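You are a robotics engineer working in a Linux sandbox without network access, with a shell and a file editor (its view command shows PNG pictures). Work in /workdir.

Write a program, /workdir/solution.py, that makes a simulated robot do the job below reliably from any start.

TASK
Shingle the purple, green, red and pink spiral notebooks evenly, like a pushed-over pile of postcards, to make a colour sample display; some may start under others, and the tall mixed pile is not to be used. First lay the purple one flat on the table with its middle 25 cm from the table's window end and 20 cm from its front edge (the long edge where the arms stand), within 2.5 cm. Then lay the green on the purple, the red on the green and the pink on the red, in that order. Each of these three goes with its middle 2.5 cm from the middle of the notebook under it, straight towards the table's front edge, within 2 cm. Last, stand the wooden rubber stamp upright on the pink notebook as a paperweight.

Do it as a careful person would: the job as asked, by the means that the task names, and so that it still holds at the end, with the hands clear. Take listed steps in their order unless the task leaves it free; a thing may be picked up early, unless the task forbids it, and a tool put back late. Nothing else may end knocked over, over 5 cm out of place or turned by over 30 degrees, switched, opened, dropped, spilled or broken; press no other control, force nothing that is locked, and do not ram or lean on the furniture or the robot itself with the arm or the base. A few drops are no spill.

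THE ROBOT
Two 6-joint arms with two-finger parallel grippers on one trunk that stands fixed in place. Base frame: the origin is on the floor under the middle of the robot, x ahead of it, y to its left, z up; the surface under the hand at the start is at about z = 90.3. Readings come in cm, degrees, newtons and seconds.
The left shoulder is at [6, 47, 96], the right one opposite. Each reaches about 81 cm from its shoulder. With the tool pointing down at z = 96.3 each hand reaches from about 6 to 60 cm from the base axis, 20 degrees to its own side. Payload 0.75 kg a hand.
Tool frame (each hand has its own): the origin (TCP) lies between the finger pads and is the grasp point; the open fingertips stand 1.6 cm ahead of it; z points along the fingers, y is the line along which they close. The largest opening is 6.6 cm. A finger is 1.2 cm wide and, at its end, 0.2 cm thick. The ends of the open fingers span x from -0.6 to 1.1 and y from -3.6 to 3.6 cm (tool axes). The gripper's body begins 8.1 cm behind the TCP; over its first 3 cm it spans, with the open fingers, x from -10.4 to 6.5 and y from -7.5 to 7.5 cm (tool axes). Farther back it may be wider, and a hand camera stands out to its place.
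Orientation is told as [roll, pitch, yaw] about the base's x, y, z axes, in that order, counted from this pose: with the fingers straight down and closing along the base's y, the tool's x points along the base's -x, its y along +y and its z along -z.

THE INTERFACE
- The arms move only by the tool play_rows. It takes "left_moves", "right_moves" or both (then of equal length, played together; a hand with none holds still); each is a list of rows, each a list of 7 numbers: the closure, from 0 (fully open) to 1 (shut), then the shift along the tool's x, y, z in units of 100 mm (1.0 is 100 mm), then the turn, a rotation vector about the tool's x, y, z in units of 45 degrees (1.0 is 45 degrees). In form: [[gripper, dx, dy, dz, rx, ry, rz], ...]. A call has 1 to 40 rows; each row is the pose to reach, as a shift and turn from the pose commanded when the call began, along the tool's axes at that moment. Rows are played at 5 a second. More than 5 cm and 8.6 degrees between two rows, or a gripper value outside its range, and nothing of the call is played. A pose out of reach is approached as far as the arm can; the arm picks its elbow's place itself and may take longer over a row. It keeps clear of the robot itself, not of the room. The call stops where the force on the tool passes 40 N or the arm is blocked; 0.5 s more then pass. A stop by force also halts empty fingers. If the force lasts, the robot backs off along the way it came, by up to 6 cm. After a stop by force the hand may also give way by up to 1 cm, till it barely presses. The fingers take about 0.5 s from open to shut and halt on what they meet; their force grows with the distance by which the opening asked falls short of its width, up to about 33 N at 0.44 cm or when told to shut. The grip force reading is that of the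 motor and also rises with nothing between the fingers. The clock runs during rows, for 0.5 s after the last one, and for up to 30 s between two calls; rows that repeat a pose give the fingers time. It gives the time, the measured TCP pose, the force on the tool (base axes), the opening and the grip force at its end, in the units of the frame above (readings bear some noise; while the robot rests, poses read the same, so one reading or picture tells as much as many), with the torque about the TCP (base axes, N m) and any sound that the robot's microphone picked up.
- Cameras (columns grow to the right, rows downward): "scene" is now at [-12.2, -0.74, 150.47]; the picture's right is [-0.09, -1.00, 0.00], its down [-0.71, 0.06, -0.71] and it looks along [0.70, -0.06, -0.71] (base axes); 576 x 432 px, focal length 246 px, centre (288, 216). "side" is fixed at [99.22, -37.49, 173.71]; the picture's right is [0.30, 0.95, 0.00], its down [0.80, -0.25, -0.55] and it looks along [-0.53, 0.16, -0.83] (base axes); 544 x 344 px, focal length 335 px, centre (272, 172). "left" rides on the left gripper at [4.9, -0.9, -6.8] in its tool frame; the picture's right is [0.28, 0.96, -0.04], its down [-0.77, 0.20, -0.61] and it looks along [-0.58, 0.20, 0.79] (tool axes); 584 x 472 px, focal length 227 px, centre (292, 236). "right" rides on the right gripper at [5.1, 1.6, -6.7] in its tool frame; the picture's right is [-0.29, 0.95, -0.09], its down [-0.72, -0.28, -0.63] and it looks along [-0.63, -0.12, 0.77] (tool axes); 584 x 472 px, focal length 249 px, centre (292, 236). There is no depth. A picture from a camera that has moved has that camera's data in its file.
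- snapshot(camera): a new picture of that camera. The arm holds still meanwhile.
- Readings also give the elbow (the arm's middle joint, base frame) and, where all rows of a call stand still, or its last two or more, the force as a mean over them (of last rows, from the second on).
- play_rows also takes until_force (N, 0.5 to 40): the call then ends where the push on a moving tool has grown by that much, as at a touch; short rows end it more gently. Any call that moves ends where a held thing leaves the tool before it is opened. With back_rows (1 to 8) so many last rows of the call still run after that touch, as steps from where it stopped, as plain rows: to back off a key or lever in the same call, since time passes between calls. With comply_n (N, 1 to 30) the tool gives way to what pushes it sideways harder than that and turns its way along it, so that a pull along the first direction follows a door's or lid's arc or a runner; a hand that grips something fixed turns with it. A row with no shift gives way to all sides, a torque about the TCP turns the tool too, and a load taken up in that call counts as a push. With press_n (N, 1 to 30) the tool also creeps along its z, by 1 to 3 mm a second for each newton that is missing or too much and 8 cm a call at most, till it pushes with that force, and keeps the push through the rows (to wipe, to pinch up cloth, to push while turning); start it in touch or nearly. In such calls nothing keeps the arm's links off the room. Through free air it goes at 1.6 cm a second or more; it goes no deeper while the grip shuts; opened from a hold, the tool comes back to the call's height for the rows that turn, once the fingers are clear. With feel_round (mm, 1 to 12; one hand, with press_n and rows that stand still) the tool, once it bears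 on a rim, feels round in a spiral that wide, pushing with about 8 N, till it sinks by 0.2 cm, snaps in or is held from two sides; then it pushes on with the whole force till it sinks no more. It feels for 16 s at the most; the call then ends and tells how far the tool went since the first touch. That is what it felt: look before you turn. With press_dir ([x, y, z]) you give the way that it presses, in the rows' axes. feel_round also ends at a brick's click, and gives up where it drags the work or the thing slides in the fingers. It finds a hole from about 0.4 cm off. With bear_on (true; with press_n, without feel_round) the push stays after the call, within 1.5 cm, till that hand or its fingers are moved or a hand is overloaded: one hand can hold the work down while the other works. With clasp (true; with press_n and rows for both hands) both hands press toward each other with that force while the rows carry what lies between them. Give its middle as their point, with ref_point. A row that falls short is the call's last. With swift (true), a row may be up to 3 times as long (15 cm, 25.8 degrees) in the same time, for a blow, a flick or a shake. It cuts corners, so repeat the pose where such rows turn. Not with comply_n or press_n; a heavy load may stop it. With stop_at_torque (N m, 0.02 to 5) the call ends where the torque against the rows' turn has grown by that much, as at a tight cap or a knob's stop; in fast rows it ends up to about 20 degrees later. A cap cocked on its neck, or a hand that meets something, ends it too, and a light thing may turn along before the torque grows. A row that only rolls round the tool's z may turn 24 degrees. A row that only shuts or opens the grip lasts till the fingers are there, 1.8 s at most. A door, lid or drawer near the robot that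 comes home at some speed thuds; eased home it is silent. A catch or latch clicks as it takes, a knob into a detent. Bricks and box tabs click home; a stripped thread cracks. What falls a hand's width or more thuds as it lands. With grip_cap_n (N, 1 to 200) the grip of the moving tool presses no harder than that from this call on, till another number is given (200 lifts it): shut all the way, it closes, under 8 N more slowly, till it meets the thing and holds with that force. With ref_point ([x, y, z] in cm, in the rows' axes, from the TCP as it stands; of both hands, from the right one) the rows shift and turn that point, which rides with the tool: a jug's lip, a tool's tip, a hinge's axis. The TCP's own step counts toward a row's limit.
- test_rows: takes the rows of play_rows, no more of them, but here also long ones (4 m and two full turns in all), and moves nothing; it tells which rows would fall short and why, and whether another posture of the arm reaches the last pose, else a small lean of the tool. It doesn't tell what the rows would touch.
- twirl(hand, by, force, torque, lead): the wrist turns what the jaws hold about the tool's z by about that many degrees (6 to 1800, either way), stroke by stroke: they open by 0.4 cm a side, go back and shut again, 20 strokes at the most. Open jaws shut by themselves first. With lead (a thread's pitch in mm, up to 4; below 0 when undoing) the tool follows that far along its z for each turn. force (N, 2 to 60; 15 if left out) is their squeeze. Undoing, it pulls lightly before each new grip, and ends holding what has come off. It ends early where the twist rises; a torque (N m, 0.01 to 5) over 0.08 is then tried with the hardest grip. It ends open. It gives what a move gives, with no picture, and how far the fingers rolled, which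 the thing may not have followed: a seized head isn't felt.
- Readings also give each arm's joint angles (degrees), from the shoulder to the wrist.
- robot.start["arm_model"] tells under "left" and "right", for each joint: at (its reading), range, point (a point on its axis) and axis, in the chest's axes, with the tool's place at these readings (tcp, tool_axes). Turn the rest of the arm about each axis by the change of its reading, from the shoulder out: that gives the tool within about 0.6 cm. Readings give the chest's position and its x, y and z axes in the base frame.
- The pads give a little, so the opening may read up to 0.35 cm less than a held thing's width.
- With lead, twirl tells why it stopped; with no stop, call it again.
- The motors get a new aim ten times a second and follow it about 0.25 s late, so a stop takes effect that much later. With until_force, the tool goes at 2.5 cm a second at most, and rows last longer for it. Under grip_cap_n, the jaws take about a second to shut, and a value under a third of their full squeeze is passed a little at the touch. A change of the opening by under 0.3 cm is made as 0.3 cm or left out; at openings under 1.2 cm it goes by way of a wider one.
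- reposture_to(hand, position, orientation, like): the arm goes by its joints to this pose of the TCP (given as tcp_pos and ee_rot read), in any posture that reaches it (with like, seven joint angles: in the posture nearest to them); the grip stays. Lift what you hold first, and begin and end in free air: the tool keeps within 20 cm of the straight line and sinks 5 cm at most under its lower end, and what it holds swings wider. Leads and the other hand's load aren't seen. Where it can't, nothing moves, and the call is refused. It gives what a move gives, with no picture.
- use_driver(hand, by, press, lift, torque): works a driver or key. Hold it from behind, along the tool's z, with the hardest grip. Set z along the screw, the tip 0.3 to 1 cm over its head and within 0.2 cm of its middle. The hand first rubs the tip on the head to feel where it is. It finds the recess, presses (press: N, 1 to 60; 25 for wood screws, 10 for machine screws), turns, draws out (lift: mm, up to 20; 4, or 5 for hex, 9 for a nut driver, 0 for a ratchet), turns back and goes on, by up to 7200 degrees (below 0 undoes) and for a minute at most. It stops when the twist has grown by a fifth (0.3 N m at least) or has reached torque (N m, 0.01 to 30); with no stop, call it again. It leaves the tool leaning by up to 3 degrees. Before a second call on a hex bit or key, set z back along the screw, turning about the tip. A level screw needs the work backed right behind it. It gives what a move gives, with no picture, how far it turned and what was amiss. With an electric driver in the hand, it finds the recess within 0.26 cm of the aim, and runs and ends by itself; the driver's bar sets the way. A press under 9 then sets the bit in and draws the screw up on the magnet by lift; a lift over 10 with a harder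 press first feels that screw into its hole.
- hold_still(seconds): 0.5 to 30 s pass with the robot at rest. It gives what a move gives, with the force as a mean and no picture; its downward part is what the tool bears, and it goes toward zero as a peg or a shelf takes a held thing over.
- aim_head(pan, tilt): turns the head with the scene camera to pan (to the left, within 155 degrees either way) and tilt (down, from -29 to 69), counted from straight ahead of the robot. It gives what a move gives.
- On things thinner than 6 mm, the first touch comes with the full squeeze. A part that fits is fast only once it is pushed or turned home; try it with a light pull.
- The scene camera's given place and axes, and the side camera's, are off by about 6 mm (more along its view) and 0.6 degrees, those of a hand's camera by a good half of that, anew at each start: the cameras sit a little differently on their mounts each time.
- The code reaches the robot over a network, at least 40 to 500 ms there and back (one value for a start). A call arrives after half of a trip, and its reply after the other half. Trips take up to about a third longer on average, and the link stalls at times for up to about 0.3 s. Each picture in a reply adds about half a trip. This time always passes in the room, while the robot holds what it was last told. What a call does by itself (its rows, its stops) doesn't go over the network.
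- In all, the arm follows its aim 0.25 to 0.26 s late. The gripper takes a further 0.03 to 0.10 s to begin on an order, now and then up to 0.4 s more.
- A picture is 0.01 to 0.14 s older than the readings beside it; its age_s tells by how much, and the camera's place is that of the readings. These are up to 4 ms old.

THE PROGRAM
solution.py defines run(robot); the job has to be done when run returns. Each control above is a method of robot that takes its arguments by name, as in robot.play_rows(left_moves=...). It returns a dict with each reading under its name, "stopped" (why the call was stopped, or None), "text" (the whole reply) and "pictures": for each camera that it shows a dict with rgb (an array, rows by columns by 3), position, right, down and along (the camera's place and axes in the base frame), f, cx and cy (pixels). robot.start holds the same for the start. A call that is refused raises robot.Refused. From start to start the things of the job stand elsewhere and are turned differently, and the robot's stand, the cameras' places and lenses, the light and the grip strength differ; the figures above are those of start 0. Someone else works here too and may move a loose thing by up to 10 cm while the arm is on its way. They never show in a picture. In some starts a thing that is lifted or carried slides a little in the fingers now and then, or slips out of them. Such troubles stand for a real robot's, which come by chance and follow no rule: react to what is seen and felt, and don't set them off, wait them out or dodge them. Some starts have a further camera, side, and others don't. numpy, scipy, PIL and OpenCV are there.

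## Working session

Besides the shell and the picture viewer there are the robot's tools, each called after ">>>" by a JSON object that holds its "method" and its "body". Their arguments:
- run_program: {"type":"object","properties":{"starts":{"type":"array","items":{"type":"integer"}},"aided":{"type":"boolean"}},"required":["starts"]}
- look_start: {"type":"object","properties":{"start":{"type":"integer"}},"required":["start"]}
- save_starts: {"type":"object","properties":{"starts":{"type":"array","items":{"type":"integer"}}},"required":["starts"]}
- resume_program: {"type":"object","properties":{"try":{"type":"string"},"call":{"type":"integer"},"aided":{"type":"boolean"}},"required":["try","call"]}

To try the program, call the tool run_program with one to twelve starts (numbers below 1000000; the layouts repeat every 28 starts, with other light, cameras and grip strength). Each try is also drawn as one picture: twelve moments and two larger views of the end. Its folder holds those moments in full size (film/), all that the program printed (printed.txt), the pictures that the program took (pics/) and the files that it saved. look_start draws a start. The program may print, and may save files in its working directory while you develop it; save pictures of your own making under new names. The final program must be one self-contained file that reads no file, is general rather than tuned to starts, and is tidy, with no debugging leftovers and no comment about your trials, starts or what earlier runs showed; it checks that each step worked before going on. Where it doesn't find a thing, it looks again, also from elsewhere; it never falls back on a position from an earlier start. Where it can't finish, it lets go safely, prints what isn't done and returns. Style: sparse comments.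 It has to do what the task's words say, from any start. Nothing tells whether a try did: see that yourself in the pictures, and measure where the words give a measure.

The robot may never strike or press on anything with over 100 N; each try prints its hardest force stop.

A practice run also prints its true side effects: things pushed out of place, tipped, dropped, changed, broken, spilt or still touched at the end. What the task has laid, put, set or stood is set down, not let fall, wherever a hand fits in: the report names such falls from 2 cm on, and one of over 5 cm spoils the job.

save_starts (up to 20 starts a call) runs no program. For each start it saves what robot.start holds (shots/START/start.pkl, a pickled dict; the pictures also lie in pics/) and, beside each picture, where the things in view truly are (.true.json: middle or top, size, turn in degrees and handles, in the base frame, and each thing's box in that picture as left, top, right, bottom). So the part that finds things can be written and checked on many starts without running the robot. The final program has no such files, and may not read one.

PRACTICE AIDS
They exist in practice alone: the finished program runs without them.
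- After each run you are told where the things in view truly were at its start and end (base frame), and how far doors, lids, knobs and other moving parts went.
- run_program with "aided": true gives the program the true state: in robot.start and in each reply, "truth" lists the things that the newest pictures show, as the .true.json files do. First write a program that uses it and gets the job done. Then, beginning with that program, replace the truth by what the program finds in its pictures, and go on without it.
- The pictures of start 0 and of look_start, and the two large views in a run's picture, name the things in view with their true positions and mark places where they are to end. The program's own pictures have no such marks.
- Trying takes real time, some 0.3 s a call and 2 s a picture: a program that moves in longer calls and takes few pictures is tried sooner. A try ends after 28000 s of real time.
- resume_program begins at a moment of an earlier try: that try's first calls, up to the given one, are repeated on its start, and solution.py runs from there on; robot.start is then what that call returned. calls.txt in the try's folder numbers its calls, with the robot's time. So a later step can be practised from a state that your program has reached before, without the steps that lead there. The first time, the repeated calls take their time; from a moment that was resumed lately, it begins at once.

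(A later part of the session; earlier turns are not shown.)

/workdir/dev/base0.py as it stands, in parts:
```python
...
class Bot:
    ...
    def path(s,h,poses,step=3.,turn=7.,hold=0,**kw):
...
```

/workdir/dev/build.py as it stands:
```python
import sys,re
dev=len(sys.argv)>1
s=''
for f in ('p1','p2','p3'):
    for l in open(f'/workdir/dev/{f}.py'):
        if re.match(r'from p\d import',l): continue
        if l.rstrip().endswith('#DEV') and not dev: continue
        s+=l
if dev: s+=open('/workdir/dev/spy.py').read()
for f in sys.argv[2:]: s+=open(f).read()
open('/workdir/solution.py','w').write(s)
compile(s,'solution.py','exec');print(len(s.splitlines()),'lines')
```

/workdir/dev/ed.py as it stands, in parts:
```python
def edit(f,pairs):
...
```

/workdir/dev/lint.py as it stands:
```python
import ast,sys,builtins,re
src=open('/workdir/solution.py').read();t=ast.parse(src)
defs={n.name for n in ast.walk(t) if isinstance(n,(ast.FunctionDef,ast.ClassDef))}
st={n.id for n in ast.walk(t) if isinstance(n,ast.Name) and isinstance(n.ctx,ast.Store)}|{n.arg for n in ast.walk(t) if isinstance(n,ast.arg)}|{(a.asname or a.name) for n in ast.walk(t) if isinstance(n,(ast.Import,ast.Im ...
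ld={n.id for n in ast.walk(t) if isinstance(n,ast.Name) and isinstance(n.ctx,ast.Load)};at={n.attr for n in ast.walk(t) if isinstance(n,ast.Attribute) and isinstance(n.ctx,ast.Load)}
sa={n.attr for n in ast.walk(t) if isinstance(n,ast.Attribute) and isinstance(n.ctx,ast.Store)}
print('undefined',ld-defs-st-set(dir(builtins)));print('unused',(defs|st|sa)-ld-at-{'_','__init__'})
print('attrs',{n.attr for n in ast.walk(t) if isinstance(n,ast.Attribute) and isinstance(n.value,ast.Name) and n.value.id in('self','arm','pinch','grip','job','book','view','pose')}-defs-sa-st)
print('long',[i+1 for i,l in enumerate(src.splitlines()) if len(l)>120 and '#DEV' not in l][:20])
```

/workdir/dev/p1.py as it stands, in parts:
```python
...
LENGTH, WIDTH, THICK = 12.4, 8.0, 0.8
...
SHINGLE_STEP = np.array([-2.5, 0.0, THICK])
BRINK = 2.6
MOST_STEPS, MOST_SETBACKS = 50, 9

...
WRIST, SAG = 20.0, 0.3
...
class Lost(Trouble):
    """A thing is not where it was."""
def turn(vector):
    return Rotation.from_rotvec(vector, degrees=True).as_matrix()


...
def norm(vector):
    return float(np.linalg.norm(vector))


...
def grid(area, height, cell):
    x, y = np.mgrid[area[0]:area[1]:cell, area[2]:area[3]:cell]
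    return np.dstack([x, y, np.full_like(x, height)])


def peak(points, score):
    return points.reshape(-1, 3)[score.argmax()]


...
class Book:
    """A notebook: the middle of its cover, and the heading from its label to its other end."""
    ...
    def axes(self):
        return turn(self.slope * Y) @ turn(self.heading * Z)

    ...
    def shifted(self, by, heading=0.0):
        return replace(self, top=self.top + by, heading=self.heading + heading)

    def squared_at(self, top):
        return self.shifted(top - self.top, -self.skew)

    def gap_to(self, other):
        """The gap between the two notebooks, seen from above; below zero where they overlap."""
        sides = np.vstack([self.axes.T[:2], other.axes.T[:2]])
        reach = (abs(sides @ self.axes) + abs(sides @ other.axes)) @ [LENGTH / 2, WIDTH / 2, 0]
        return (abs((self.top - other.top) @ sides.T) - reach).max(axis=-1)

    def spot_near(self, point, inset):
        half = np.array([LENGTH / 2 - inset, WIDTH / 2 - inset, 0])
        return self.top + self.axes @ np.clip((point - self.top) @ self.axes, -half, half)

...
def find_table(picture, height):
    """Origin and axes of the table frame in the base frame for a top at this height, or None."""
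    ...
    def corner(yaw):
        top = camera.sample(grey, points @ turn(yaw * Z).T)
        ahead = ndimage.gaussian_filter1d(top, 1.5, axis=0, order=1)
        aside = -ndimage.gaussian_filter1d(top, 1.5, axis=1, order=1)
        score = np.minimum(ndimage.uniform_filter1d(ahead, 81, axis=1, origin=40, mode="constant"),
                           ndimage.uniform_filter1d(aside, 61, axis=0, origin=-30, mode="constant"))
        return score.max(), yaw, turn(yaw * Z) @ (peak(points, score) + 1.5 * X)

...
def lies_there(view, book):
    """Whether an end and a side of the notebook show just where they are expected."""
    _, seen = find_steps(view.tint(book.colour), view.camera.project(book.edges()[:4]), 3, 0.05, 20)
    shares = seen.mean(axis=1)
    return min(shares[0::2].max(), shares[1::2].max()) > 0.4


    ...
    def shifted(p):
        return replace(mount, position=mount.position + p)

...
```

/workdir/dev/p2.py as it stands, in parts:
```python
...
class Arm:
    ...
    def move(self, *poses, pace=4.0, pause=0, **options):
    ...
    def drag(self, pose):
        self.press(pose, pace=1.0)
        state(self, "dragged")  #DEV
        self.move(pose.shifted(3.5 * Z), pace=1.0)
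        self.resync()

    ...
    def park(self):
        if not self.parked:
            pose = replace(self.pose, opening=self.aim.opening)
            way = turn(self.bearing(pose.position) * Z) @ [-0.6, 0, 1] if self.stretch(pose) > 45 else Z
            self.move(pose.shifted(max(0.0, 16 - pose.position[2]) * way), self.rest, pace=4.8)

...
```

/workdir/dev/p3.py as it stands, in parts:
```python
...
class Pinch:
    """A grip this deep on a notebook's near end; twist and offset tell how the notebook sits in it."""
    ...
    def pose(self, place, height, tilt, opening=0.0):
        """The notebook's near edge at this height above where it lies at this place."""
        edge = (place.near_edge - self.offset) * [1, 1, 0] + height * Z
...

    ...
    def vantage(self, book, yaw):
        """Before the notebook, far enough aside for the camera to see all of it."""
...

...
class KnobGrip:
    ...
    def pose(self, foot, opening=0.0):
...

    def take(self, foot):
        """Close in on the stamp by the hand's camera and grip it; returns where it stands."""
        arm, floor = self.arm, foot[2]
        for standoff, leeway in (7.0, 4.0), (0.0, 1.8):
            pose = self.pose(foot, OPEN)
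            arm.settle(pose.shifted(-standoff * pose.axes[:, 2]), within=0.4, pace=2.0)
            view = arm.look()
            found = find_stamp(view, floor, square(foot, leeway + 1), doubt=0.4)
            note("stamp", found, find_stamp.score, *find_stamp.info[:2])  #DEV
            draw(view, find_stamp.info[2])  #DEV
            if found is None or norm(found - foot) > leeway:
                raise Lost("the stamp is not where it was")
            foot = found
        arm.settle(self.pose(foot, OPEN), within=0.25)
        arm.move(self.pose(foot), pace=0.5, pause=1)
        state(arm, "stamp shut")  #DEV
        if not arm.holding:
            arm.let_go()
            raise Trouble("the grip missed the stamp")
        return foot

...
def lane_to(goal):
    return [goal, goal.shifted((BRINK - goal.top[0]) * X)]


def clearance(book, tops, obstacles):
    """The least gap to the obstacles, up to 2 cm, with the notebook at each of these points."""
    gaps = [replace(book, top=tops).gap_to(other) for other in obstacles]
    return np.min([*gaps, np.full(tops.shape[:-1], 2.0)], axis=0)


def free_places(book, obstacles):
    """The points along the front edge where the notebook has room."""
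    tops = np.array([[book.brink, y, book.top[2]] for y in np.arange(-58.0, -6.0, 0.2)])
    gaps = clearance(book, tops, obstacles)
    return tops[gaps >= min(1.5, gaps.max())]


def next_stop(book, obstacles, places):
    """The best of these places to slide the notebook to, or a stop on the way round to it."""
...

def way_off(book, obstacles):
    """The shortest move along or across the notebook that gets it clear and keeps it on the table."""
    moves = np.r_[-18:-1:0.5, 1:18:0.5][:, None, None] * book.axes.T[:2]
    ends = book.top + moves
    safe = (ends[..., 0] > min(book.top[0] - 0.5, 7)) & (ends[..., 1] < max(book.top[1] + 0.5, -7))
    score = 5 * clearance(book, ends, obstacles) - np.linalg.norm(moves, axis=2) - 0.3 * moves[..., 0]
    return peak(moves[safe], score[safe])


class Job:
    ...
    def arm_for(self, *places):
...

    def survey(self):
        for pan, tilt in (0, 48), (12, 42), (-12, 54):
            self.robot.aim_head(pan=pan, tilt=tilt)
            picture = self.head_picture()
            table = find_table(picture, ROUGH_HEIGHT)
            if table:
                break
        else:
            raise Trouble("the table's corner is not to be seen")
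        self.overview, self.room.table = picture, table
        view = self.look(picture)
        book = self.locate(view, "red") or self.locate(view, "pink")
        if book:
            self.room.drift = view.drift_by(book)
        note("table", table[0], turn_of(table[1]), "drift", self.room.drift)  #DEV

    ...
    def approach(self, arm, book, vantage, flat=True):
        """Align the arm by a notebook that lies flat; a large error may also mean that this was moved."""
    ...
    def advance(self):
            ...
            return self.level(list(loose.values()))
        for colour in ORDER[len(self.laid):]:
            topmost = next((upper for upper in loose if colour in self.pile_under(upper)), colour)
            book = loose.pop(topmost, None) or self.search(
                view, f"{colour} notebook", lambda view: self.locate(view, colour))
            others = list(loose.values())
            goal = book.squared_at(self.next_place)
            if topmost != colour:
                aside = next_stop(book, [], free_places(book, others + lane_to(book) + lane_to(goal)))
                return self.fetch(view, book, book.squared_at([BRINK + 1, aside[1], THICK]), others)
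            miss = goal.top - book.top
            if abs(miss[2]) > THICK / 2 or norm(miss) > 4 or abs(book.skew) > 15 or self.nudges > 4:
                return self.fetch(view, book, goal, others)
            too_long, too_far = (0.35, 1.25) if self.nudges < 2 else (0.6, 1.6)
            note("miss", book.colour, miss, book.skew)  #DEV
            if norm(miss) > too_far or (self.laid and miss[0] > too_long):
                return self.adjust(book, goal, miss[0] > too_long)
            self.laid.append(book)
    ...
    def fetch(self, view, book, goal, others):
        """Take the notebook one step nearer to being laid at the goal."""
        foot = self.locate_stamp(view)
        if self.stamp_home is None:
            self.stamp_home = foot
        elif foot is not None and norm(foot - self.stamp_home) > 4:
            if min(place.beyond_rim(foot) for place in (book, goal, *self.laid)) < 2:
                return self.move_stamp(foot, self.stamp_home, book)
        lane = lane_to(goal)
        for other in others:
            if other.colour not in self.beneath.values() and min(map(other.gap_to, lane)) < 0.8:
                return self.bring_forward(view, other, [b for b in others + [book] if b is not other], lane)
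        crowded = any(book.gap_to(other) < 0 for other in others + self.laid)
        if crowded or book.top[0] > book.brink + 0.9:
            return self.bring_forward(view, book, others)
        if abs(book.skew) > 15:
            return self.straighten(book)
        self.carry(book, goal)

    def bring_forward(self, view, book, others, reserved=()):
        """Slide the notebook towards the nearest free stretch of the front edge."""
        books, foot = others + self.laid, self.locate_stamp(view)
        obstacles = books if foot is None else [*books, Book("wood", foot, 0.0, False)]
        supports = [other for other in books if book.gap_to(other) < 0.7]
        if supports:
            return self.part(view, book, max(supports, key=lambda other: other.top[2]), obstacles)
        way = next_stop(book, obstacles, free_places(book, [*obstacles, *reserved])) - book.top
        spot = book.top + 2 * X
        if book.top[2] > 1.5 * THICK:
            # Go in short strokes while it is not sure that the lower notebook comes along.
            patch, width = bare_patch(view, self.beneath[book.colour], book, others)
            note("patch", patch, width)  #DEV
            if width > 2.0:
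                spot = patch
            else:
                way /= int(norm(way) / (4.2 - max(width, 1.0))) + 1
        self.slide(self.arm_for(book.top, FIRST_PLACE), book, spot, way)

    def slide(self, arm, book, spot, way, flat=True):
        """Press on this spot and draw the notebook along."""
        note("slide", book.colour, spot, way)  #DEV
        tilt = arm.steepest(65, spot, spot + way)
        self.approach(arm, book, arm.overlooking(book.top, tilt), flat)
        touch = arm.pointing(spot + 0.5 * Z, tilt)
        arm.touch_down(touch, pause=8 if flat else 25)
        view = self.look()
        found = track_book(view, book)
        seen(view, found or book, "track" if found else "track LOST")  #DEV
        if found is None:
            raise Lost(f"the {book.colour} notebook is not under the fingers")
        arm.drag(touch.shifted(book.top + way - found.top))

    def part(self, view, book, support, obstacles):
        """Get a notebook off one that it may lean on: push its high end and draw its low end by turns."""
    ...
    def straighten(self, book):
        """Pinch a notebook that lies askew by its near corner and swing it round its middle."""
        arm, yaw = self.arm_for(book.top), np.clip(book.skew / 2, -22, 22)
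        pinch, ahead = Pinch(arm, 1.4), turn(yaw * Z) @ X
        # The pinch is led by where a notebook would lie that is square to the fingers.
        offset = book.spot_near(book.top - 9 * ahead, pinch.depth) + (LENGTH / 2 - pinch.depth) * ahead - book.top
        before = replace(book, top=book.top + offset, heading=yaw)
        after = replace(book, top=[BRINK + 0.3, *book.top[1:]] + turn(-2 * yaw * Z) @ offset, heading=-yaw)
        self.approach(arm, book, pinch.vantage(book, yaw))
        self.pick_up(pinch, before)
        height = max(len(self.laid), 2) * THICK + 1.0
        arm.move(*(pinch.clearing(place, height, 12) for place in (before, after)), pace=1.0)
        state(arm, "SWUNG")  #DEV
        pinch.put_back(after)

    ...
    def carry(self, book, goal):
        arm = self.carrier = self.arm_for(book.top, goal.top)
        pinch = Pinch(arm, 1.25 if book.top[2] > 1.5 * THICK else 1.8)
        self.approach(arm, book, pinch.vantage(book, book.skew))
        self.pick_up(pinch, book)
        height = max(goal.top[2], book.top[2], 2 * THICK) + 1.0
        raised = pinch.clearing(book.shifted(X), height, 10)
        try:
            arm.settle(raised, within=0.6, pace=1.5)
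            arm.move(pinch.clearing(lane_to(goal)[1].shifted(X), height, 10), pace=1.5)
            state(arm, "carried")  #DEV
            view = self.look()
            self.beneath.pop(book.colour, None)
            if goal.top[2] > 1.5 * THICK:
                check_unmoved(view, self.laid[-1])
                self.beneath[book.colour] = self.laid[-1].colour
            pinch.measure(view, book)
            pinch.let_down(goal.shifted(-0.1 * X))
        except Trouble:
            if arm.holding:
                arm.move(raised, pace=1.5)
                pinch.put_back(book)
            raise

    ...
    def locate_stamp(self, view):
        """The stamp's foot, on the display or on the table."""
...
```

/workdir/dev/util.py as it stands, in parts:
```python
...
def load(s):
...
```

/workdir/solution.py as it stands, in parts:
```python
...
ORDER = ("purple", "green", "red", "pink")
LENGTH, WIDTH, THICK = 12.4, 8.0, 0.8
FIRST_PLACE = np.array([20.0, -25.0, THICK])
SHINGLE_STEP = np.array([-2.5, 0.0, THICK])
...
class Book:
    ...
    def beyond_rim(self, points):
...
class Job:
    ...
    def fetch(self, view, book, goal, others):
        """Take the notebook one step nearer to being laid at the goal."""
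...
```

View /tmp/a.png

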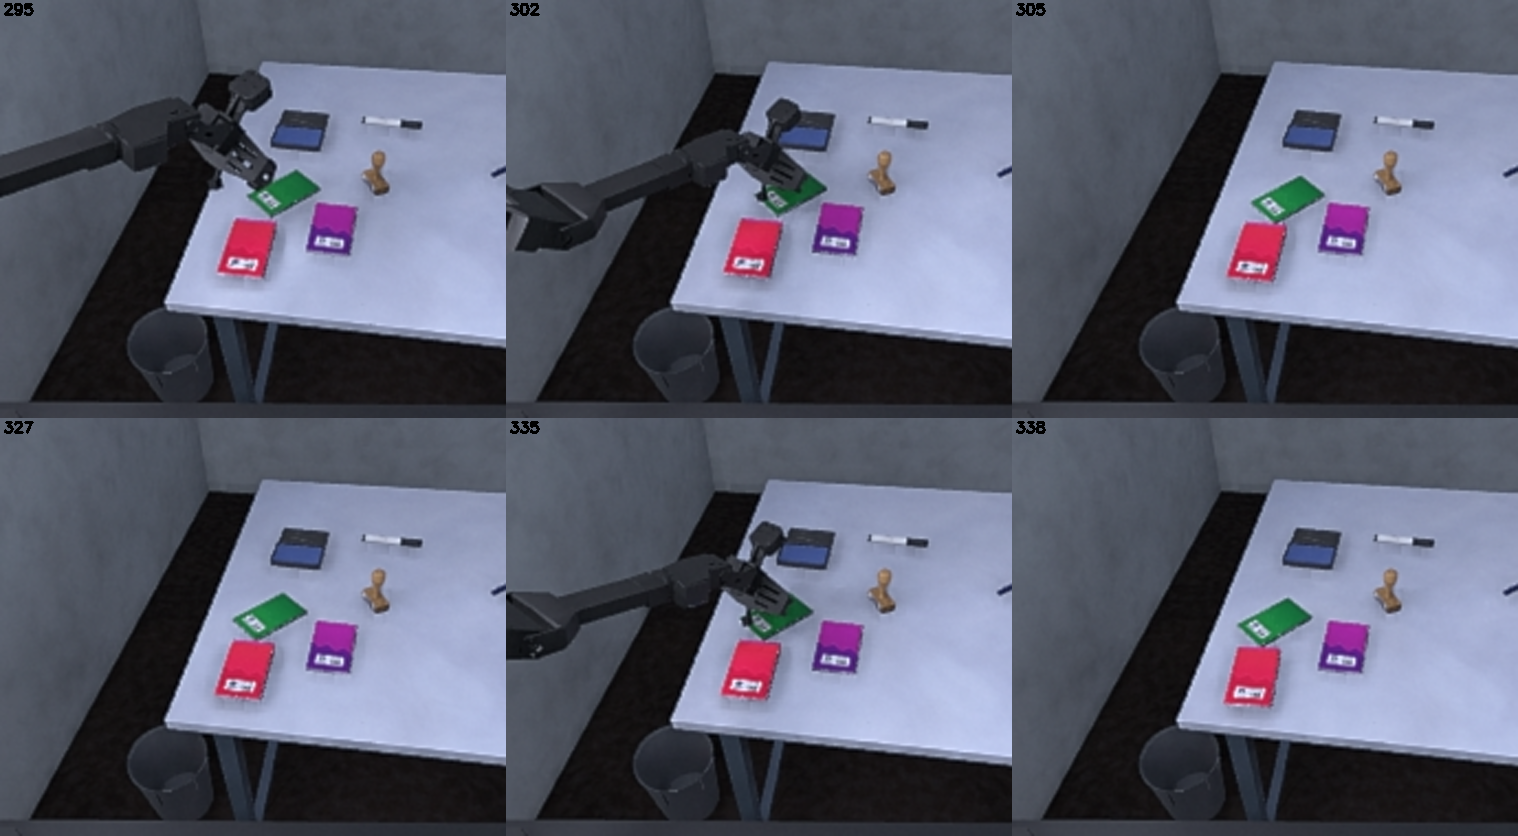

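```bash
cd /workdir/dev; grep -E " table " ../runs/034_start52[345]/notes.txt | cut -c1-150; grep -E "^(40[1-4]|15[2-4]) " ../runs/034_start524/notes.txt | cut -c1-220; sed -n '403,404p' ../runs/034_start524/calls.txt | cut -c1-300; cat spy.py | head -70; cat res.py; cat r519.py
```

```text
../runs/034_start523/notes.txt:4 6s table [26.64 13.47 90.  ] [ 0.    0.   -4.68] drift -2.96
../runs/034_start523/notes.txt:7 10s table [26.89 13.57 89.58] [ 0.    0.   -4.65]
../runs/034_start524/notes.txt:4 5s table [31.6  21.97 90.  ] [ 0.    0.   -7.34] drift -2.53
../runs/034_start524/notes.txt:8 10s table [32.38 22.39 88.89] [ 0.    0.   -7.33]
../runs/034_start525/notes.txt:4 6s table [16.79 21.07 90.  ] [0.   0.   4.08] drift 0.13
../runs/034_start525/notes.txt:7 10s table [17.08 21.3  89.36] [0.   0.   4.11]
154 241s TROUBLE the right arm stopped: out of reach
401 603s    truth s[  2.9 -13.2   0.3] y1 t0
401 603s locate purple [ 20.14 -25.16   0.8 ] 0.28 [1. 1. 1. 1. 1. 1. 1. 1.] err [ 0.3  -0.16  0.1 ] 0.26
401 603s locate green [  2.9  -13.21   0.8 ] 0.03 [1. 1. 1. 1. 1. 1. 1. 1.] err [ 0.03 -0.03  0.1 ] -0.99
401 603s miss purple [-0.14  0.16  0.  ] 0.28
403 609s TROUBLE the right arm stopped: out of reach
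403 608.7 s play_rows
404 609.7 s play_rows


import pickle, time
np.set_printoptions(precision=2, suppress=True, linewidth=250)
SPY = []


class Spy:
    def __init__(s, robot):
        s.r = robot; s.start = robot.start; s.log = []; s.f = open('notes.txt', 'w'); s.t = 0; s.frame = None; s.before = None
        SPY.append(s); s.add('start', {}, robot.start); s.cpu = time.process_time()

    def things(s, o):
        tr = o.get('truth') or []
        if s.frame is None and tr:
            tab = [t for t in tr if 'table' in t['name']][0]; zt = tab['top'][2]
            top = sorted([t for t in tr if t['name'] == 'spiral notebook' and zt + .7 < t['centre'][2] < zt + 2], key=lambda t: t['centre'][1])
            if len(top) == 2:
                v = np.array(top[1]['centre']) - top[0]['centre']; v[2] = 0; v /= np.linalg.norm(v); u = np.array([v[1], -v[0], 0])
                s.frame = np.array(tab['top']) - 28 * u + 25 * v, np.column_stack([u, v, Z])
                note('true frame', s.frame[0], np.degrees(np.arctan2(u[1], u[0])))
        if s.frame is None: return []
        yaw = np.degrees(np.arctan2(s.frame[1][1, 0], s.frame[1][0, 0]))
        return [(t['name'][0], s.frame[1].T @ (np.array(t['centre']) - s.frame[0]), wrap(t['yaw'] - yaw + 90, 180), t['tilt']) for t in tr if t['name'] in ('spiral notebook', 'rubber stamp') and (s.frame[1].T @ (np.array(t['centre']) - s.frame[0]))[1] > -62]

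    def add(s, name, k, o):
        s.t = o.get('time_s', s.t)
        keep = dict(o)
        keep['pictures'] = {c: {**p, 'rgb': cv2.imencode('.png', np.ascontiguousarray(p['rgb']))[1]} for c, p in (o.get('pictures') or {}).items()}
        s.log.append((name, k, keep))
        if o.get('stopped'): note('STOPPED', o['stopped'])
        for w in ('thud', 'sound', 'hear'):
            if w in o.get('text', '') and name != 'start':
                note('SOUND', [l for l in o['text'].splitlines() if w in l]); break
        if o.get('pictures'):
            s.now = s.things(o)
            new = [t for t in s.now if not any(norm(t[1] - b[1]) < .25 and abs(t[2] - b[2]) < 2 and t[0] == b[0] for b in s.before or [])]
            s.before = (s.before or [])[-40:] + new
            if new: note('   truth', *[f"{t[0]}{t[1].round(1)} y{t[2]:.0f} t{t[3]}" for t in new])

    def __getattr__(s, name):
        f = getattr(s.r, name)
        if name == 'Refused': return f
        def call(**k):
            o = f(**k); s.add(name, k, o); return o
        return call

    def save(s):
        note('cpu', time.process_time() - s.cpu); s.f.close()
        pickle.dump(s.log, open('log.pkl', 'wb'))


def note(*a):
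    s = SPY[-1]
    print(len(s.log) - 1, '%.0fs' % s.t, *[np.round(v, 2) if isinstance(v, (float, np.floating, np.ndarray)) or (isinstance(v, list) and v and isinstance(v[0], float)) else v for v in a], file=s.f, flush=True)


def state(arm, tag):
    o = arm.reply
    note(tag, arm.name, 'tip', arm.pose.tip, 'F', o[arm.name + '_wrist_force'], 'open', o[arm.name + '_opening'])


def draw(view, segments):
    k = 2
    im = cv2.resize(view.rgb.clip(0, 255).astype(np.uint8)[..., ::-1], None, fx=k, fy=k)
    for a, b in segments:
        cv2.line(im, tuple(np.clip((a + .5) * k, -9999, 9999).astype(int).tolist()), tuple(np.clip((b + .5) * k, -9999, 9999).astype(int).tolist()), (0, 255, 255), 1)
    cv2.imwrite('d%03d.jpg' % (len(SPY[-1].log) - 1), im)




_spy_init = Spy.__init__
def spy_init(s, robot):
    _spy_init(s, robot)
    o = dict(robot.hold_still(seconds=0.5))
    o["pictures"] = {c: robot.snapshot(camera=c)["pictures"][c] for c in ("left", "right")}
    o.setdefault("arm_model", {'left': {'at': [61.14, 22.77, 0.0, 56.41, 0.0, 101.74, 61.07], 'range': [[-175.0, 175.0], [-104.0, 70.0], [0.0, 0.0], [2.0, 178.0], [-175.0, 175.0], [-105.0, 126.0], [-175.0, 175.0]], 'point': [[6.0, 47.0, -4.8], [6.0, 47.0, 0.0], [6.0, 47.0, 0.0], [14.25, 32.02, 25.36], [23.73, 14.81, 29.11], [28.48, 6.21, 30.99], [28.39, 6.36, 20.51]], 'axis': [[0.0, 0.0, -1.0], [0.8758, 0.4826, 0.0], [0.0, 0.0, 0.0], [0.8758, 0.4826, 0.0], [-0.474, 0.8603, -0.1877], [0.8758, 0.4826, 0.0], [0.0077, -0.0141, 0.9999]], 'slides': [False, False, False, False, False, False, False], 'tcp': [28.33, 6.49, 11.01], 'tool_axes': [[-1.0, 0.0004, 0.0069], [0.0005, 0.9999, 0.0141], [-0.0069, 0.0141, -0.9999]]}, 'right': {'at': [38.76, -0.01, 0.0, 87.75, 0.1, 92.92, 38.69], 'range': [[-175.0, 175.0], [-104.0, 70.0],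 [0.0, 0.0], [2.0, 178.0], [-175.0, 175.0], [-105.0, 126.0], [-175.0, 175.0]], 'point': [[6.0, -47.0, -4.81], [6.0, -47.0, 0.0], [6.0, -47.0, 0.0], [10.64, -43.27, 30.0], [26.22, -30.76, 30.79], [34.01, -24.51, 31.18], [33.91, -24.57, 20.71]], 'axis': [[0.0, 0.0, 1.0], [-0.6261, 0.7798, 0.0], [0.0, 0.0, 0.0], [-0.6261, 0.7798, 0.0], [0.7791, 0.6256, 0.0394], [-0.6261, 0.7797, 0.0018], [-0.01, -0.0058, -0.9999]], 'slides': [False, False, False, False, False, False, False], 'tcp': [33.82, -24.62, 11.21], 'tool_axes': [[-1.0, -0.0005, 0.0092], [-0.0006, 1.0, -0.0058], [-0.0092, -0.0058, -0.9999]]}})
    o.setdefault("chest position", [0.02, -0.0, 96.01])
    s.start = o
Spy.__init__ = spy_init


MOST_STEPS = STEPS
_init = Job.__init__
def init(job, robot):
    _init(job, robot)
    y = 4.2; R = turn(y * Z)
    robot.frame = np.array([52.1, -3.3, 89.7]) + R @ [-28, 25, 0], R
    job.survey()
    job.level([job.locate(job.look(), "pink")])
    job.carrier = arm = job.arms[1]
    arm.park()
    book = job.locate(job.look(), "pink")
    job.approach(arm, book, arm.overlooking(book.top, 60))
    job.laid = [Book("purple", np.array([20.05, -25.1, .8]), 2., True), Book("green", np.array([17.55, -25.1, 1.6]), 2., True),
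                Book("red", np.array([15.05, -25.3, 2.4]), 2., True)]
    job.beneath = {"red": "green", "green": "purple"}
    job.stamp_home = job.locate_stamp(job.look(job.overview))
Job.__init__ = init
```

```bash
cd /workdir/dev; cat > t40.py <<'E'
import glob,json,pickle,numpy as np
from p3 import *
np.set_printoptions(precision=0,suppress=True,linewidth=200)
rows=[];oth={}
for s in range(28):
    f=f'/workdir/shots/{s}/start.pkl'
    try: st=pickle.load(open(f,'rb'))
    except Exception as e: print(s,'none'); continue
    t=find_table(st['pictures']['scene'],90.)
    if not t: print(s,'no table');continue
    o,A=t
    r=A.T@(np.array([6,-47,96])-o);l=A.T@(np.array([6,47,96])-o)
    rows.append([*r[:2],*l[:2]])
    tr=json.load(open(glob.glob(f'/workdir/shots/{s}/pics/*scene.true.json')[0]))
    tr=tr if isinstance(tr,list) else tr.get('things')
    for th in tr:
        if 'centre' in th: oth.setdefault(th['name'],[]).append((A.T@(np.array(th['centre'])-o))[:2])
rows=np.array(rows);print(rows.min(0),rows.max(0));print(np.sort(rows[:,1]))
for k,v in oth.items(): v=np.array(v);print(k,len(v),v.min(0),v.max(0))
E
python3 t40.py
```

```text
[-25. -84. -29.  10.] [-16. -56.  -8.  38.]
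[-84. -74. -72. -67. -66. -66. -65. -64. -64. -63. -63. -63. -63. -62. -62. -61. -61. -61. -61. -61. -60. -60. -59. -59. -58. -58. -58. -56.]
spiral notebook 119 [ 11. -75.] [39. -9.]
rubber stamp 28 [ 27. -48.] [ 42. -19.]
notebook cover 118 [ 11. -75.] [39. -9.]
tape end 21 [ 10. -72.] [ 13. -70.]
tape reel 28 [ 15. -72.] [ 18. -70.]
tape dispenser 28 [ 13. -72.] [ 16. -70.]
wire nippers 21 [ 33. -65.] [ 42. -55.]
nipper handle 20 [ 30. -67.] [ 41. -58.]
ink pad 10 [ 41. -21.] [ 53. -11.]
marker pen 3 [ 41. -37.] [ 49. -32.]
```

```bash
cd /workdir/dev; cat ed.py; cp p1.py p1_e.py; cp p2.py p2_e.py; cp p3.py p3_e.py; cat > /tmp/e.py <<'E'
import sys; sys.path.insert(0,'/workdir/dev')
from ed import edit
edit('/workdir/dev/p3.py', [
(('def free_places(', 'def way_off('), '''def free_places(book, obstacles, farthest=58.0):
    """The points along the front edge where the notebook has room."""
    tops = np.array([[book.brink, y, book.top[2]] for y in np.arange(-farthest, -9.0, 0.2)])
    gaps = clearance(book, tops, obstacles)
    return tops[gaps >= min(1.5, gaps.max())]


def route(book, fixed, loose, places):
    """The stops on the best way to one of these places: straight there, or by one corner."""
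    def cost(start, end):
        way = np.linspace(start, end, 16)
        tight, tighter = (np.maximum(1.5 - clearance(book, way, things), 0) for things in (loose, fixed))
        return np.linalg.norm(end - start, axis=-1) * np.mean(1 + 5 * tight + 40 * tighter ** 2, axis=0)

    corners, ends = grid((book.brink, 37.0, -56.0, -6.0), book.top[2], 1.5).reshape(-1, 1, 3), places[::5]
    direct, roundabout = cost(book.top, places), cost(book.top, corners) + cost(corners, ends)
    if direct.min() < roundabout.min() + 3:
        return [peak(places, -direct)]
    return [peak(corners, -roundabout.min(axis=1)), peak(ends, -roundabout.min(axis=0))]


'''),
('''    def survey(self):''', '''    def arm_behind(self, *books):
        return self.arm_for(*(book.near_edge - WRIST * book.ahead for book in books))

    def survey(self):'''),
('''                aside = next_stop(book, [], free_places(book, others + lane_to(book) + lane_to(goal)))
''','''                aside = route(book, [], [], free_places(book, others + lane_to(book) + lane_to(goal)))[-1]
'''),
(('        lane = lane_to(goal)\n', '        crowded = any('), '''        if self.make_way(view, book, others, lane_to(goal)):
            return
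'''),
('''            return self.bring_forward(view, book, others)
''','''            return self.bring_forward(view, book, others)
'''),
(('    def bring_forward(', '        spot = book.top + 2 * X'), '''    def make_way(self, view, book, others, way):
        """Slide aside another notebook that lies in this one's way; tells whether there was any."""
        for other in others:
            if other.colour not in self.beneath.values() and min(map(other.gap_to, way)) < 0.6:
                reserved = way + lane_to(book.squared_at(self.next_place))
                self.bring_forward(view, other, [b for b in others + [book] if b is not other], reserved)
                return True
        return False

    def bring_forward(self, view, book, others, reserved=()):
        """Slide the notebook towards a free stretch of the front edge, clear of any reserved places."""
        foot = self.locate_stamp(view)
        fixed = self.laid if foot is None else [*self.laid, Book("wood", foot, 0.0, False)]
        supports = [other for other in others + self.laid if book.gap_to(other) < 0.7]
        if supports:
            return self.part(view, book, max(supports, key=lambda other: other.top[2]), fixed + others)
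        stops = route(book, fixed, others, free_places(book, [*fixed, *others, *reserved], 58 if reserved else 42))
        swept = [replace(book, top=top) for leg in zip([book.top, *stops], stops) for top in np.linspace(*leg, 12)]
        if not reserved and self.make_way(view, book, others, swept):
            return
        way = stops[0] - book.top
'''),
('''        if found is None:
            raise Lost(f"the {book.colour} notebook is not under the fingers")
        arm.drag(touch.shifted(book.top + way - found.top))
''','''        if flat and found is None and not lies_there(view, book):
            raise Lost(f"the {book.colour} notebook is not under the fingers")
        arm.drag(touch.shifted(book.top + way - (found or book).top))
'''),
(('        arm, yaw = self.arm_for(book.top), np.clip(', '        self.approach(arm, book, pinch.vantage(book, yaw))'), '''        depth, yaw = 1.4, np.clip(book.skew / 2, -22, 22)
        ahead = turn(yaw * Z) @ X
        # The pinch is led by where a notebook would lie that is square to the fingers.
        offset = book.spot_near(book.top - 9 * ahead, depth) + (LENGTH / 2 - depth) * ahead - book.top
        before = replace(book, top=book.top + offset, heading=yaw)
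        after = replace(book, top=[BRINK + 0.3, *book.top[1:]] + turn(-2 * yaw * Z) @ offset, heading=-yaw)
        arm = self.arm_behind(before, after)
        pinch = Pinch(arm, depth)
'''),
('self.carrier = self.arm_for(book.top, goal.top)','self.carrier = self.arm_behind(book, goal)'),
])
edit('/workdir/dev/p2.py', [
('''            pose = self.pose
            self.move(pose.shifted(-6 * pose.axes[:, 2], opening=self.aim.opening), pace=1.5)
''','''            pose = replace(self.pose, opening=self.aim.opening)
            self.move(pose.shifted(6 * (Z if pose.opening < 0.1 else -pose.axes[:, 2])), pace=1.5)
''')])
E
python3 /tmp/e.py; python3 build.py; python3 lint.py; sed -n '/def fetch/,/def slide/p' p3.py
```

```text
def edit(f,pairs):
    s=open(f).read()
    for a,b in pairs:
        if isinstance(a,tuple):
            assert s.count(a[0])==1,a
            i=s.index(a[0]);j=s.index(a[1],i);s=s[:i]+b+s[j:]
        else:
            assert s.count(a)==1,a
            s=s.replace(a,b)
    open(f,'w').write(s)
1218 lines
undefined set()
unused {'run'}
attrs set()
long []
    def fetch(self, view, book, goal, others):
        """Take the notebook one step nearer to being laid at the goal."""
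        foot = self.locate_stamp(view)
        if self.stamp_home is None:
            self.stamp_home = foot
        elif foot is not None and norm(foot - self.stamp_home) > 4:
            if min(place.beyond_rim(foot) for place in (book, goal, *self.laid)) < 2:
                return self.move_stamp(foot, self.stamp_home, book)
        if self.make_way(view, book, others, lane_to(goal)):
            return
        crowded = any(book.gap_to(other) < 0 for other in others + self.laid)
        if crowded or book.top[0] > book.brink + 0.9:
            return self.bring_forward(view, book, others)
        if abs(book.skew) > 15:
            return self.straighten(book)
        self.carry(book, goal)

    def make_way(self, view, book, others, way):
        """Slide aside another notebook that lies in this one's way; tells whether there was any."""
        for other in others:
            if other.colour not in self.beneath.values() and min(map(other.gap_to, way)) < 0.6:
                reserved = way + lane_to(book.squared_at(self.next_place))
                self.bring_forward(view, other, [b for b in others + [book] if b is not other], reserved)
                return True
        return False

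    def bring_forward(self, view, book, others, reserved=()):
        """Slide the notebook towards a free stretch of the front edge, clear of any reserved places."""
        foot = self.locate_stamp(view)
        fixed = self.laid if foot is None else [*self.laid, Book("wood", foot, 0.0, False)]
        supports = [other for other in others + self.laid if book.gap_to(other) < 0.7]
        if supports:
            return self.part(view, book, max(supports, key=lambda other: other.top[2]), fixed + others)
        stops = route(book, fixed, others, free_places(book, [*fixed, *others, *reserved], 58 if reserved else 42))
        swept = [replace(book, top=top) for leg in zip([book.top, *stops], stops) for top in np.linspace(*leg, 12)]
        if not reserved and self.make_way(view, book, others, swept):
            return
        way = stops[0] - book.top
        spot = book.top + 2 * X
        if book.top[2] > 1.5 * THICK:
            # Go in short strokes while it is not sure that the lower notebook comes along.
            patch, width = bare_patch(view, self.beneath[book.colour], book, others)
            note("patch", patch, width)  #DEV
            if width > 2.0:
                spot = patch
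            else:
                way /= int(norm(way) / (4.2 - max(width, 1.0))) + 1
        self.slide(self.arm_for(book.top, FIRST_PLACE), book, spot, way)

    def slide(self, arm, book, spot, way, flat=True):
```

```bash
cd /workdir/dev; cat > t41.py <<'E'
import sys,time,importlib.util,numpy as np
sp=importlib.util.spec_from_file_location('S','/workdir/solution.py');S=importlib.util.module_from_spec(sp);sys.modules['S']=S;sp.loader.exec_module(S)
from S import *
np.set_printoptions(precision=1,suppress=True,linewidth=200)
S.bare_patch=lambda v,c,b,o:(b.top,1.5)
class Done(Exception):pass
class W(Job):
    def __init__(s): s.beneath={};s.laid=[];s.stamp_home=None;s.hits=[];s.log=[]
    def locate_stamp(s,v): return s.foot
    def arm_for(s,*a): return None
    def go(s,book,way,tag):
        tops=np.linspace(book.top,book.top+way,40)
        for o in [*s.laid,*s.loose.values()]:
            if o.colour!=book.colour:
                g=replace(book,top=tops).gap_to(o)
                if g.min()<min(g[0],0)-0.3: s.hits.append((book.colour[0],o.colour[:2],round(g.min(),1)))
        g=min(replace(book,top=t).beyond_rim(s.foot) for t in tops)-2
        if g<min(book.beyond_rim(s.foot)-2,0)-.3: s.hits.append((book.colour[0],'stamp',round(g,1)))
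        s.loose[book.colour]=book.shifted(way+np.r_[s.rnd.normal(0,.3,2),0]);s.log.append(f"{tag}{book.colour[0]}{(book.top+way)[:2]}")
    def slide(s,arm,book,spot,way,flat=True): s.go(book,way,'')
    def part(s,v,book,sup,obs): s.go(book,way_off(book,obs),'P')
    def straighten(s,book): s.loose[book.colour]=replace(book,top=np.array([2.9,*book.top[1:]]),heading=book.skew-2*np.clip(book.skew/2,-22,22));s.log.append('S')
    def carry(s,b,g): raise Done
bad=0;t=time.time();N=int(sys.argv[1]);steps=[]
for seed in range(N):
    r=np.random.RandomState(seed);w=W();w.rnd=r;k=r.randint(4)
    w.laid=[Book(ORDER[i],FIRST_PLACE+i*SHINGLE_STEP,0.,True) for i in range(k)]
    goal=Book(ORDER[k],FIRST_PLACE+k*SHINGLE_STEP,0.,True);ys=r.permutation([-11.,-39.])
    while True:
        w.foot=np.array([r.uniform(27,42),r.uniform(-48,-19),0])
        if goal.squared_at(FIRST_PLACE).beyond_rim(w.foot)>5:break
    w.loose={}
    if k<3:
        n=2 if k<2 else 1;c=ORDER[2] if k<2 else 'pink'
        w.loose[c]=Book(c,np.array([12,ys[0],n*THICK]),0.,True)
        if n==2:w.beneath['red']='pink'
    while True:
        base=goal.top if seed%2 else np.array([12,ys[1],0])
        top=base+turn(r.uniform(0,360)*Z)@X*r.uniform(4,10);top[2]=THICK
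        b=Book(ORDER[k],top,r.uniform(-80,80),True)
        if b.beyond_rim(w.foot)>2.5 and top[1]<-4:break
    w.loose[b.colour]=b;ok=False
    for i in range(30):
        try: w.fetch(None,w.loose[b.colour],goal,[o for c,o in w.loose.items() if c!=b.colour])
        except Done: ok=True;break
    steps.append(i)
    if not ok or any(h[2]<-1 for h in w.hits):
        bad+=1
        if bad<9:print(seed,k,ok,top[:2],round(b.skew),'pile',ys[0],'st',w.foot[:2],[(a,b_,float(c)) for a,b_,c in w.hits[:3]],' '.join(w.log[:7]))
print(bad,'of',N,'time',(time.time()-t)/sum(steps),np.bincount(steps))
E
python3 t41.py 200
```

```text
21 1 True [ 22.7 -24.3] -72 pile -11.0 st [ 31.3 -27.1] [('g', 'pu', -11.0)] Pg[  7.5 -29.3] g[  2.2 -29.6] S S
31 2 True [ 20.2 -25.4] -58 pile -11.0 st [ 41.4 -25.7] [('r', 'gr', -10.3)] Pr[  7.1 -33.6] r[  2.6 -33.8] S
35 1 False [ 16.  -16.2] -62 pile -11.0 st [ 31.6 -41.3] [] Pg[ 26.6 -10.6] r[  9.9 -12.5] r[  8.7 -13.3] r[  7.  -14.3] r[  5.6 -15.5] r[  5.1 -18.2] r[  3.9 -16.7]
39 1 True [ 23.  -19.7] 4 pile -11.0 st [ 39.  -24.2] [('g', 'pu', -8.3)] Pg[ 24.1 -35.2] g[  2.6 -36. ]
61 3 True [ 22.  -24.8] 21 pile -39.0 st [ 34.5 -20. ] [('p', 'gr', -9.1), ('p', 're', -6.8)] Pp[ 17.6 -13.1] p[  2.6 -13.4] S
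73 2 False [  9.6 -29.4] -46 pile -39.0 st [ 35.1 -33.2] [('r', 'pi', -2.1), ('r', 'gr', -1.8), ('r', 'pi', -1.3)] Pr[  8.6 -28.4] Pr[  7.7 -29.9] Pr[  8.2 -28.9] Pr[  7.6 -28.3] Pr[  8.4 -29.1] Pr[  7.4 -28.3] Pr[  8.3 -29.1]
85 2 True [ 11.8 -29.6] 4 pile -39.0 st [ 34.6 -39.4] [('r', 'pu', -4.2), ('r', 'gr', -6.7)] Pr[ 10.8 -14.7] r[  2.6 -15. ]
93 1 False [ 24.5 -26.7] 26 pile -11.0 st [ 36.9 -39.1] [] Pg[ 35.8 -21.3] r[  9.9 -12.5] r[  7.7 -14.2] r[  5.6 -15.5] r[  5.8 -18. ] r[  4.4 -16.5] r[  3.7 -18.7]
24 of 200 time 0.030826059887918193 [ 0 12 58 78 24  6  6  0  0  1  0  0  1  1  1  0  0  0  2  0  0  1  0  0  0  0  0  0  0  9]
```

```bash
cd /workdir/dev; sed -i "s/if g.min()<min(g\[0\],0)-0.3:/if g.min()<min(g[0],0)-0.3 and not (tag and g[0]<0):/; s/w.log\[:7\]/w.log[:12]/" t41.py; python3 t41.py 200 | tr -s ' ' | sed 's/\[ /[/g; s/ \]/]/g'
```

```text
35 1 False [16. -16.2] -62 pile -11.0 st [31.6 -41.3] [] Pg[26.6 -10.6] r[9.9 -12.5] r[8.7 -13.3] r[7. -14.3] r[5.6 -15.5] r[5.1 -18.2] r[3.9 -16.7] r[2.6 -15.4] r[2.6 -17.6] r[2.6 -15.4] r[2.6 -18.] r[2.6 -15.4]
73 2 False [9.6 -29.4] -46 pile -39.0 st [35.1 -33.2] [] Pr[8.6 -28.4] Pr[7.7 -29.9] Pr[8.2 -28.9] Pr[7.6 -28.3] Pr[8.4 -29.1] Pr[7.4 -28.3] Pr[8.3 -29.1] Pr[7.3 -28.2] Pr[8. -29.] Pr[8.5 -29.9] Pr[7.6 -28.5] Pr[8.3 -29.3]
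93 1 False [24.5 -26.7] 26 pile -11.0 st [36.9 -39.1] [] Pg[35.8 -21.3] r[9.9 -12.5] r[7.7 -14.2] r[5.6 -15.5] r[5.8 -18.] r[4.4 -16.5] r[3.7 -18.7] r[3.2 -16.9] r[2.6 -15.4] r[2.6 -18.6] r[2.9 -17.] r[2.6 -15.4]
97 2 False [13.1 -16.6] -32 pile -11.0 st [41.6 -35.] [('r', 'pi', -1.0)] Pr[12.3 -17.8] Pr[10.9 -17.4] Pr[11.5 -18.2] Pr[10.5 -17.5] Pr[9.6 -18.9] Pr[7.8 -18.3] Pr[7.1 -19.7] Pr[8.1 -18.4] Pr[7.7 -19.5] Pr[7.9 -18.7] Pr[8.3 -18.2] Pr[7.6 -19.4]
115 2 False [7.6 -28.9] -50 pile -39.0 st [37.5 -36.] [('r', 'pi', -0.4), ('r', 'pu', -0.3)] Pr[8.2 -29.6] Pr[7.8 -28.1] Pr[7.1 -29.] Pr[7.2 -28.1] Pr[7.9 -29.] Pr[8.5 -29.9] Pr[7.6 -28.7] Pr[8.3 -28.6] Pr[7.3 -29.5] Pr[7.9 -28.6] Pr[8.4 -29.4] Pr[7.4 -28.7]
137 2 False [5.7 -25.2] -66 pile -39.0 st [37.5 -33.5] [('r', 'pi', -0.6), ('r', 'pi', -0.7), ('r', 'pi', -0.3)] Pr[6.1 -26.1] Pr[6.3 -26.7] Pr[7. -27.3] Pr[7.4 -27.9] Pr[7.9 -29.] Pr[7.3 -27.3] Pr[8.1 -28.3] Pr[7. -26.9] Pr[7.6 -27.2] Pr[8.4 -28.5] Pr[7.1 -29.] Pr[8.5 -28.5]
143 2 False [8.4 -21.6] 61 pile -11.0 st [32.1 -34.4] [('r', 'gr', -1.4), ('r', 'pi', -0.8), ('r', 'pi', -0.5)] Pr[7.5 -21.1] Pr[7.9 -20.4] Pr[7.1 -21.8] Pr[7.4 -20.9] Pr[8.1 -21.4] Pr[7.1 -21.] Pr[8.2 -21.6] Pr[7.5 -21.5] Pr[8.1 -20.6] Pr[7.3 -21.8] Pr[7.9 -20.8] Pr[7.2 -21.7]
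177 1 False [19.7 -19.8] 20 pile -11.0 st [38.8 -35.1] [] Pg[32.8 -14.9] r[9.9 -12.5] r[7.6 -13.8] r[6.7 -14.4] r[6.3 -15.5] r[5.8 -18.5] r[4.5 -16.7] r[2.6 -15.4] r[2.8 -18.] r[2.6 -15.4] r[2.7 -18.5] r[2.9 -17.]
10 of 200 time 0.03023922604121519 [0 12 58 78 24 6 6 0 0 1 0 0 1 1 1 0 0 0 2 0 0 1 0 0 0 0 0 0 0 9]
```

```bash
cd /workdir/dev; cat > /tmp/e.py <<'E'
import sys; sys.path.insert(0,'/workdir/dev')
from ed import edit
edit('/workdir/dev/p3.py', [
(('def free_places(', 'def way_off('), '''def free_places(book, obstacles, farthest=58.0):
    """The points along the front edge where the notebook has room."""
    tops = np.array([[book.brink, y, book.top[2]] for y in np.arange(-farthest, -9.0, 0.2)])
    gaps = clearance(book, tops, obstacles)
    return tops[gaps >= min(1.5, gaps.max())]


def route(book, obstacles, places):
    """The stops on the best way to one of these places: straight there, or round one corner."""
    def cost(start, end):
        squeeze = np.maximum(1.5 - clearance(book, np.linspace(start, end, 16), obstacles), 0)
        return np.linalg.norm(end - start, axis=-1) * np.mean(1 + 20 * squeeze ** 2, axis=0)

    corners, ends = grid((book.brink, 37.0, -56.0, -6.0), book.top[2], 1.5).reshape(-1, 1, 3), places[::5]
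    direct, roundabout = cost(book.top, places), cost(book.top, corners) + cost(corners, ends)
    if direct.min() < 1.1 * roundabout.min() + 3:
        return [peak(places, -direct)]
    return [peak(corners, -roundabout.min(axis=1)), peak(ends, -roundabout.min(axis=0))]


'''),
('aside = route(book, [], [], free_places','aside = route(book, [], free_places'),
('min(book.top[0] - 0.5, 7)','min(book.top[0] - 0.5, 4.5)'),
(('        stops = route(book, fixed, others', '        way = stops[0]'), '''        if reserved:
            stops = route(book, fixed + others, free_places(book, fixed + others + reserved))
        else:
            stops = route(book, fixed, free_places(book, fixed, farthest=42.0))
            tops = np.linspace([book.top, *stops[:-1]], stops, 12).reshape(-1, 3)
            if self.make_way(view, book, others, [replace(book, top=top) for top in tops]):
                return
'''),
('others, reserved=()):','others, reserved=None):'),
])
E
python3 /tmp/e.py; python3 build.py; python3 lint.py;  python3 t41.py 400 | tr -s ' ' | sed 's/\[ /[/g; s/ \]/]/g'
```

```text
1220 lines
undefined set()
unused {'run'}
attrs set()
long []
33 0 False [19.4 -15.8] -50 pile -11.0 st [33.7 -36.1] [] Pp[23.9 -21.2] r[10.3 -12.5] r[8.6 -14.] r[7.8 -16.7] r[5.2 -15.9] r[2.6 -15.4] r[2.4 -17.6] r[2.6 -15.4] r[3. -17.6] r[2.6 -15.4] r[2.4 -17.9] r[2.6 -15.4]
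35 1 False [16. -16.2] -62 pile -11.0 st [31.6 -41.3] [] Pg[26.6 -10.6] r[9.9 -12.5] r[8.7 -13.3] r[7. -14.3] r[6.3 -15.8] r[5.7 -18.2] r[4.2 -16.8] r[2.6 -15.4] r[2.6 -17.5] r[2.6 -15.4] r[2.6 -17.7] r[2.6 -15.4]
73 2 False [9.6 -29.4] -46 pile -39.0 st [35.1 -33.2] [('r', 'gr', -0.8), ('r', 'gr', -0.6), ('r', 'pi', -0.7)] Pr[4.8 -24.4] Pr[5.6 -25.6] Pr[6.1 -26.] Pr[5.1 -27.9] Pr[5.9 -28.7] Pr[5. -27.9] Pr[5.8 -28.8] Pr[4.8 -27.8] Pr[5.5 -28.6] Pr[6. -28.1] Pr[4.8 -26.4] Pr[5.5 -27.2]
93 1 False [24.5 -26.7] 26 pile -11.0 st [36.9 -39.1] [] Pg[35.8 -21.3] r[9.9 -12.5] r[7.7 -14.2] r[5.6 -15.5] r[5.7 -18.] r[4.4 -16.4] r[3.6 -18.7] r[3.2 -16.9] r[2.6 -15.4] r[2.6 -18.6] r[2.9 -17.] r[2.6 -15.4]
115 2 False [7.6 -28.9] -50 pile -39.0 st [37.5 -36.] [('r', 'pi', -0.7), ('r', 'gr', -0.8), ('r', 'pi', -0.5)] Pr[4.7 -25.5] Pr[5.9 -25.9] Pr[4.8 -27.1] Pr[4.8 -27.5] Pr[5.5 -28.4] Pr[6.1 -27.9] Pr[4.6 -26.] Pr[5.2 -27.3] Pr[6. -28.] Pr[4.5 -26.2] Pr[5.1 -27.] Pr[5.7 -28.2]
189 3 True [5.2 -24.9] 32 pile -39.0 st [32.7 -23.3] [('p', 'pu', -1.1)] Pp[13.1 -37.7] p[2.6 -37.8] S
191 1 False [18.7 -19.2] 51 pile -11.0 st [30.8 -44.] [] Pg[27.2 -8.8] r[9.9 -12.5] r[7.6 -14.] r[5.6 -15.5] r[5.2 -17.7] r[3.7 -16.5] r[3.3 -18.9] r[2.7 -17.2] r[2.6 -15.4] r[2.8 -17.7] r[2.6 -15.4] r[2.9 -18.]
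229 1 False [17.6 -16.3] -5 pile -11.0 st [38.1 -28.3] [] Pg[24.1 -16.9] Pg[24.6 -16.2] Pg[25.7 -16.3] r[9.9 -12.5] r[7.7 -13.9] r[5.6 -15.5] r[5.4 -18.2] r[4.1 -16.7] r[2.6 -15.4] r[2.3 -18.5] r[2.5 -16.8] r[2.6 -15.4]
13 of 400 time 0.037011955488664997 [0 29 132 160 42 10 4 1 1 1 4 1 1 0 1 0 0 0 0 0 1 1 0 0 0 0 0 0 0 11]
```

```bash
cd /workdir/dev; cat > /tmp/e.py <<'E'
import sys; sys.path.insert(0,'/workdir/dev')
from ed import edit
edit('/workdir/dev/p3.py', [
(('        if self.make_way(view, book, others, lane_to(goal)):', '        spot = book.top + 2 * X'), '''        fixed = self.laid if foot is None else [*self.laid, Book("wood", foot, 0.0, False)]
        gap = clearance(book, book.top, others + self.laid)
        at_edge = gap > 0 and book.top[0] < book.brink + 0.9
        stops = route(book, fixed, free_places(book, fixed, farthest=42.0))
        reserved = lane_to(goal) + (trail(book, stops) if gap > TOUCHING and not at_edge else [])
        for other in others:
            if other.colour not in self.beneath.values() and min(map(other.gap_to, reserved)) < TOUCHING:
                obstacles = [thing for thing in (book, *others, *fixed) if thing is not other]
                stops = route(other, obstacles, free_places(other, obstacles + reserved))
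                return self.bring(view, other, stops[0], obstacles)
        if not at_edge:
            return self.bring(view, book, stops[0], others + fixed)
        if abs(book.skew) > 15:
            return self.straighten(book)
        self.carry(book, goal)

    def bring(self, view, book, stop, obstacles):
        """Slide the notebook towards this point, once it is clear of the others."""
        others = [thing for thing in obstacles if thing.colour in ORDER]
        supports = [other for other in others if book.gap_to(other) < TOUCHING]
        if supports:
            return self.part(view, book, max(supports, key=lambda other: other.top[2]), obstacles)
        way = stop - book.top
'''),
('''def clearance(''','''def trail(book, stops):
    return [replace(book, top=top) for top in np.linspace([book.top, *stops[:-1]], stops, 12).reshape(-1, 3)]


def clearance('''),
(('    safe = (ends', '    return peak(moves'), '''    safe = (ends[..., 0] > min(book.top[0] - 0.5, 3)) & (ends[..., 1] < max(book.top[1] + 0.5, -7))
    bother = np.linalg.norm(moves, axis=2) + 0.3 * moves[..., 0] + np.maximum(7 - ends[..., 0], 0)
    score = 5 * clearance(book, ends, obstacles) - bother
'''),
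])
edit('/workdir/dev/p1.py', [('BRINK = 2.6\n','BRINK, TOUCHING = 2.6, 0.7\n')])
E
python3 /tmp/e.py; python3 build.py; python3 lint.py;  python3 t41.py 400 | tr -s ' ' | sed 's/\[ /[/g; s/ \]/]/g'
```

```text
1215 lines
undefined set()
unused {'run'}
attrs set()
long []
189 3 True [5.2 -24.9] 32 pile -39.0 st [32.7 -23.3] [('p', 'pu', -1.1)] Pp[13.1 -37.7] p[2.6 -37.8] S
1 of 400 time 0.08614007476489527 [0 29 137 165 44 8 3 1 1 0 1 2 0 0 1 5 2 0 0 0 0 0 0 0 0 0 0 1]
```

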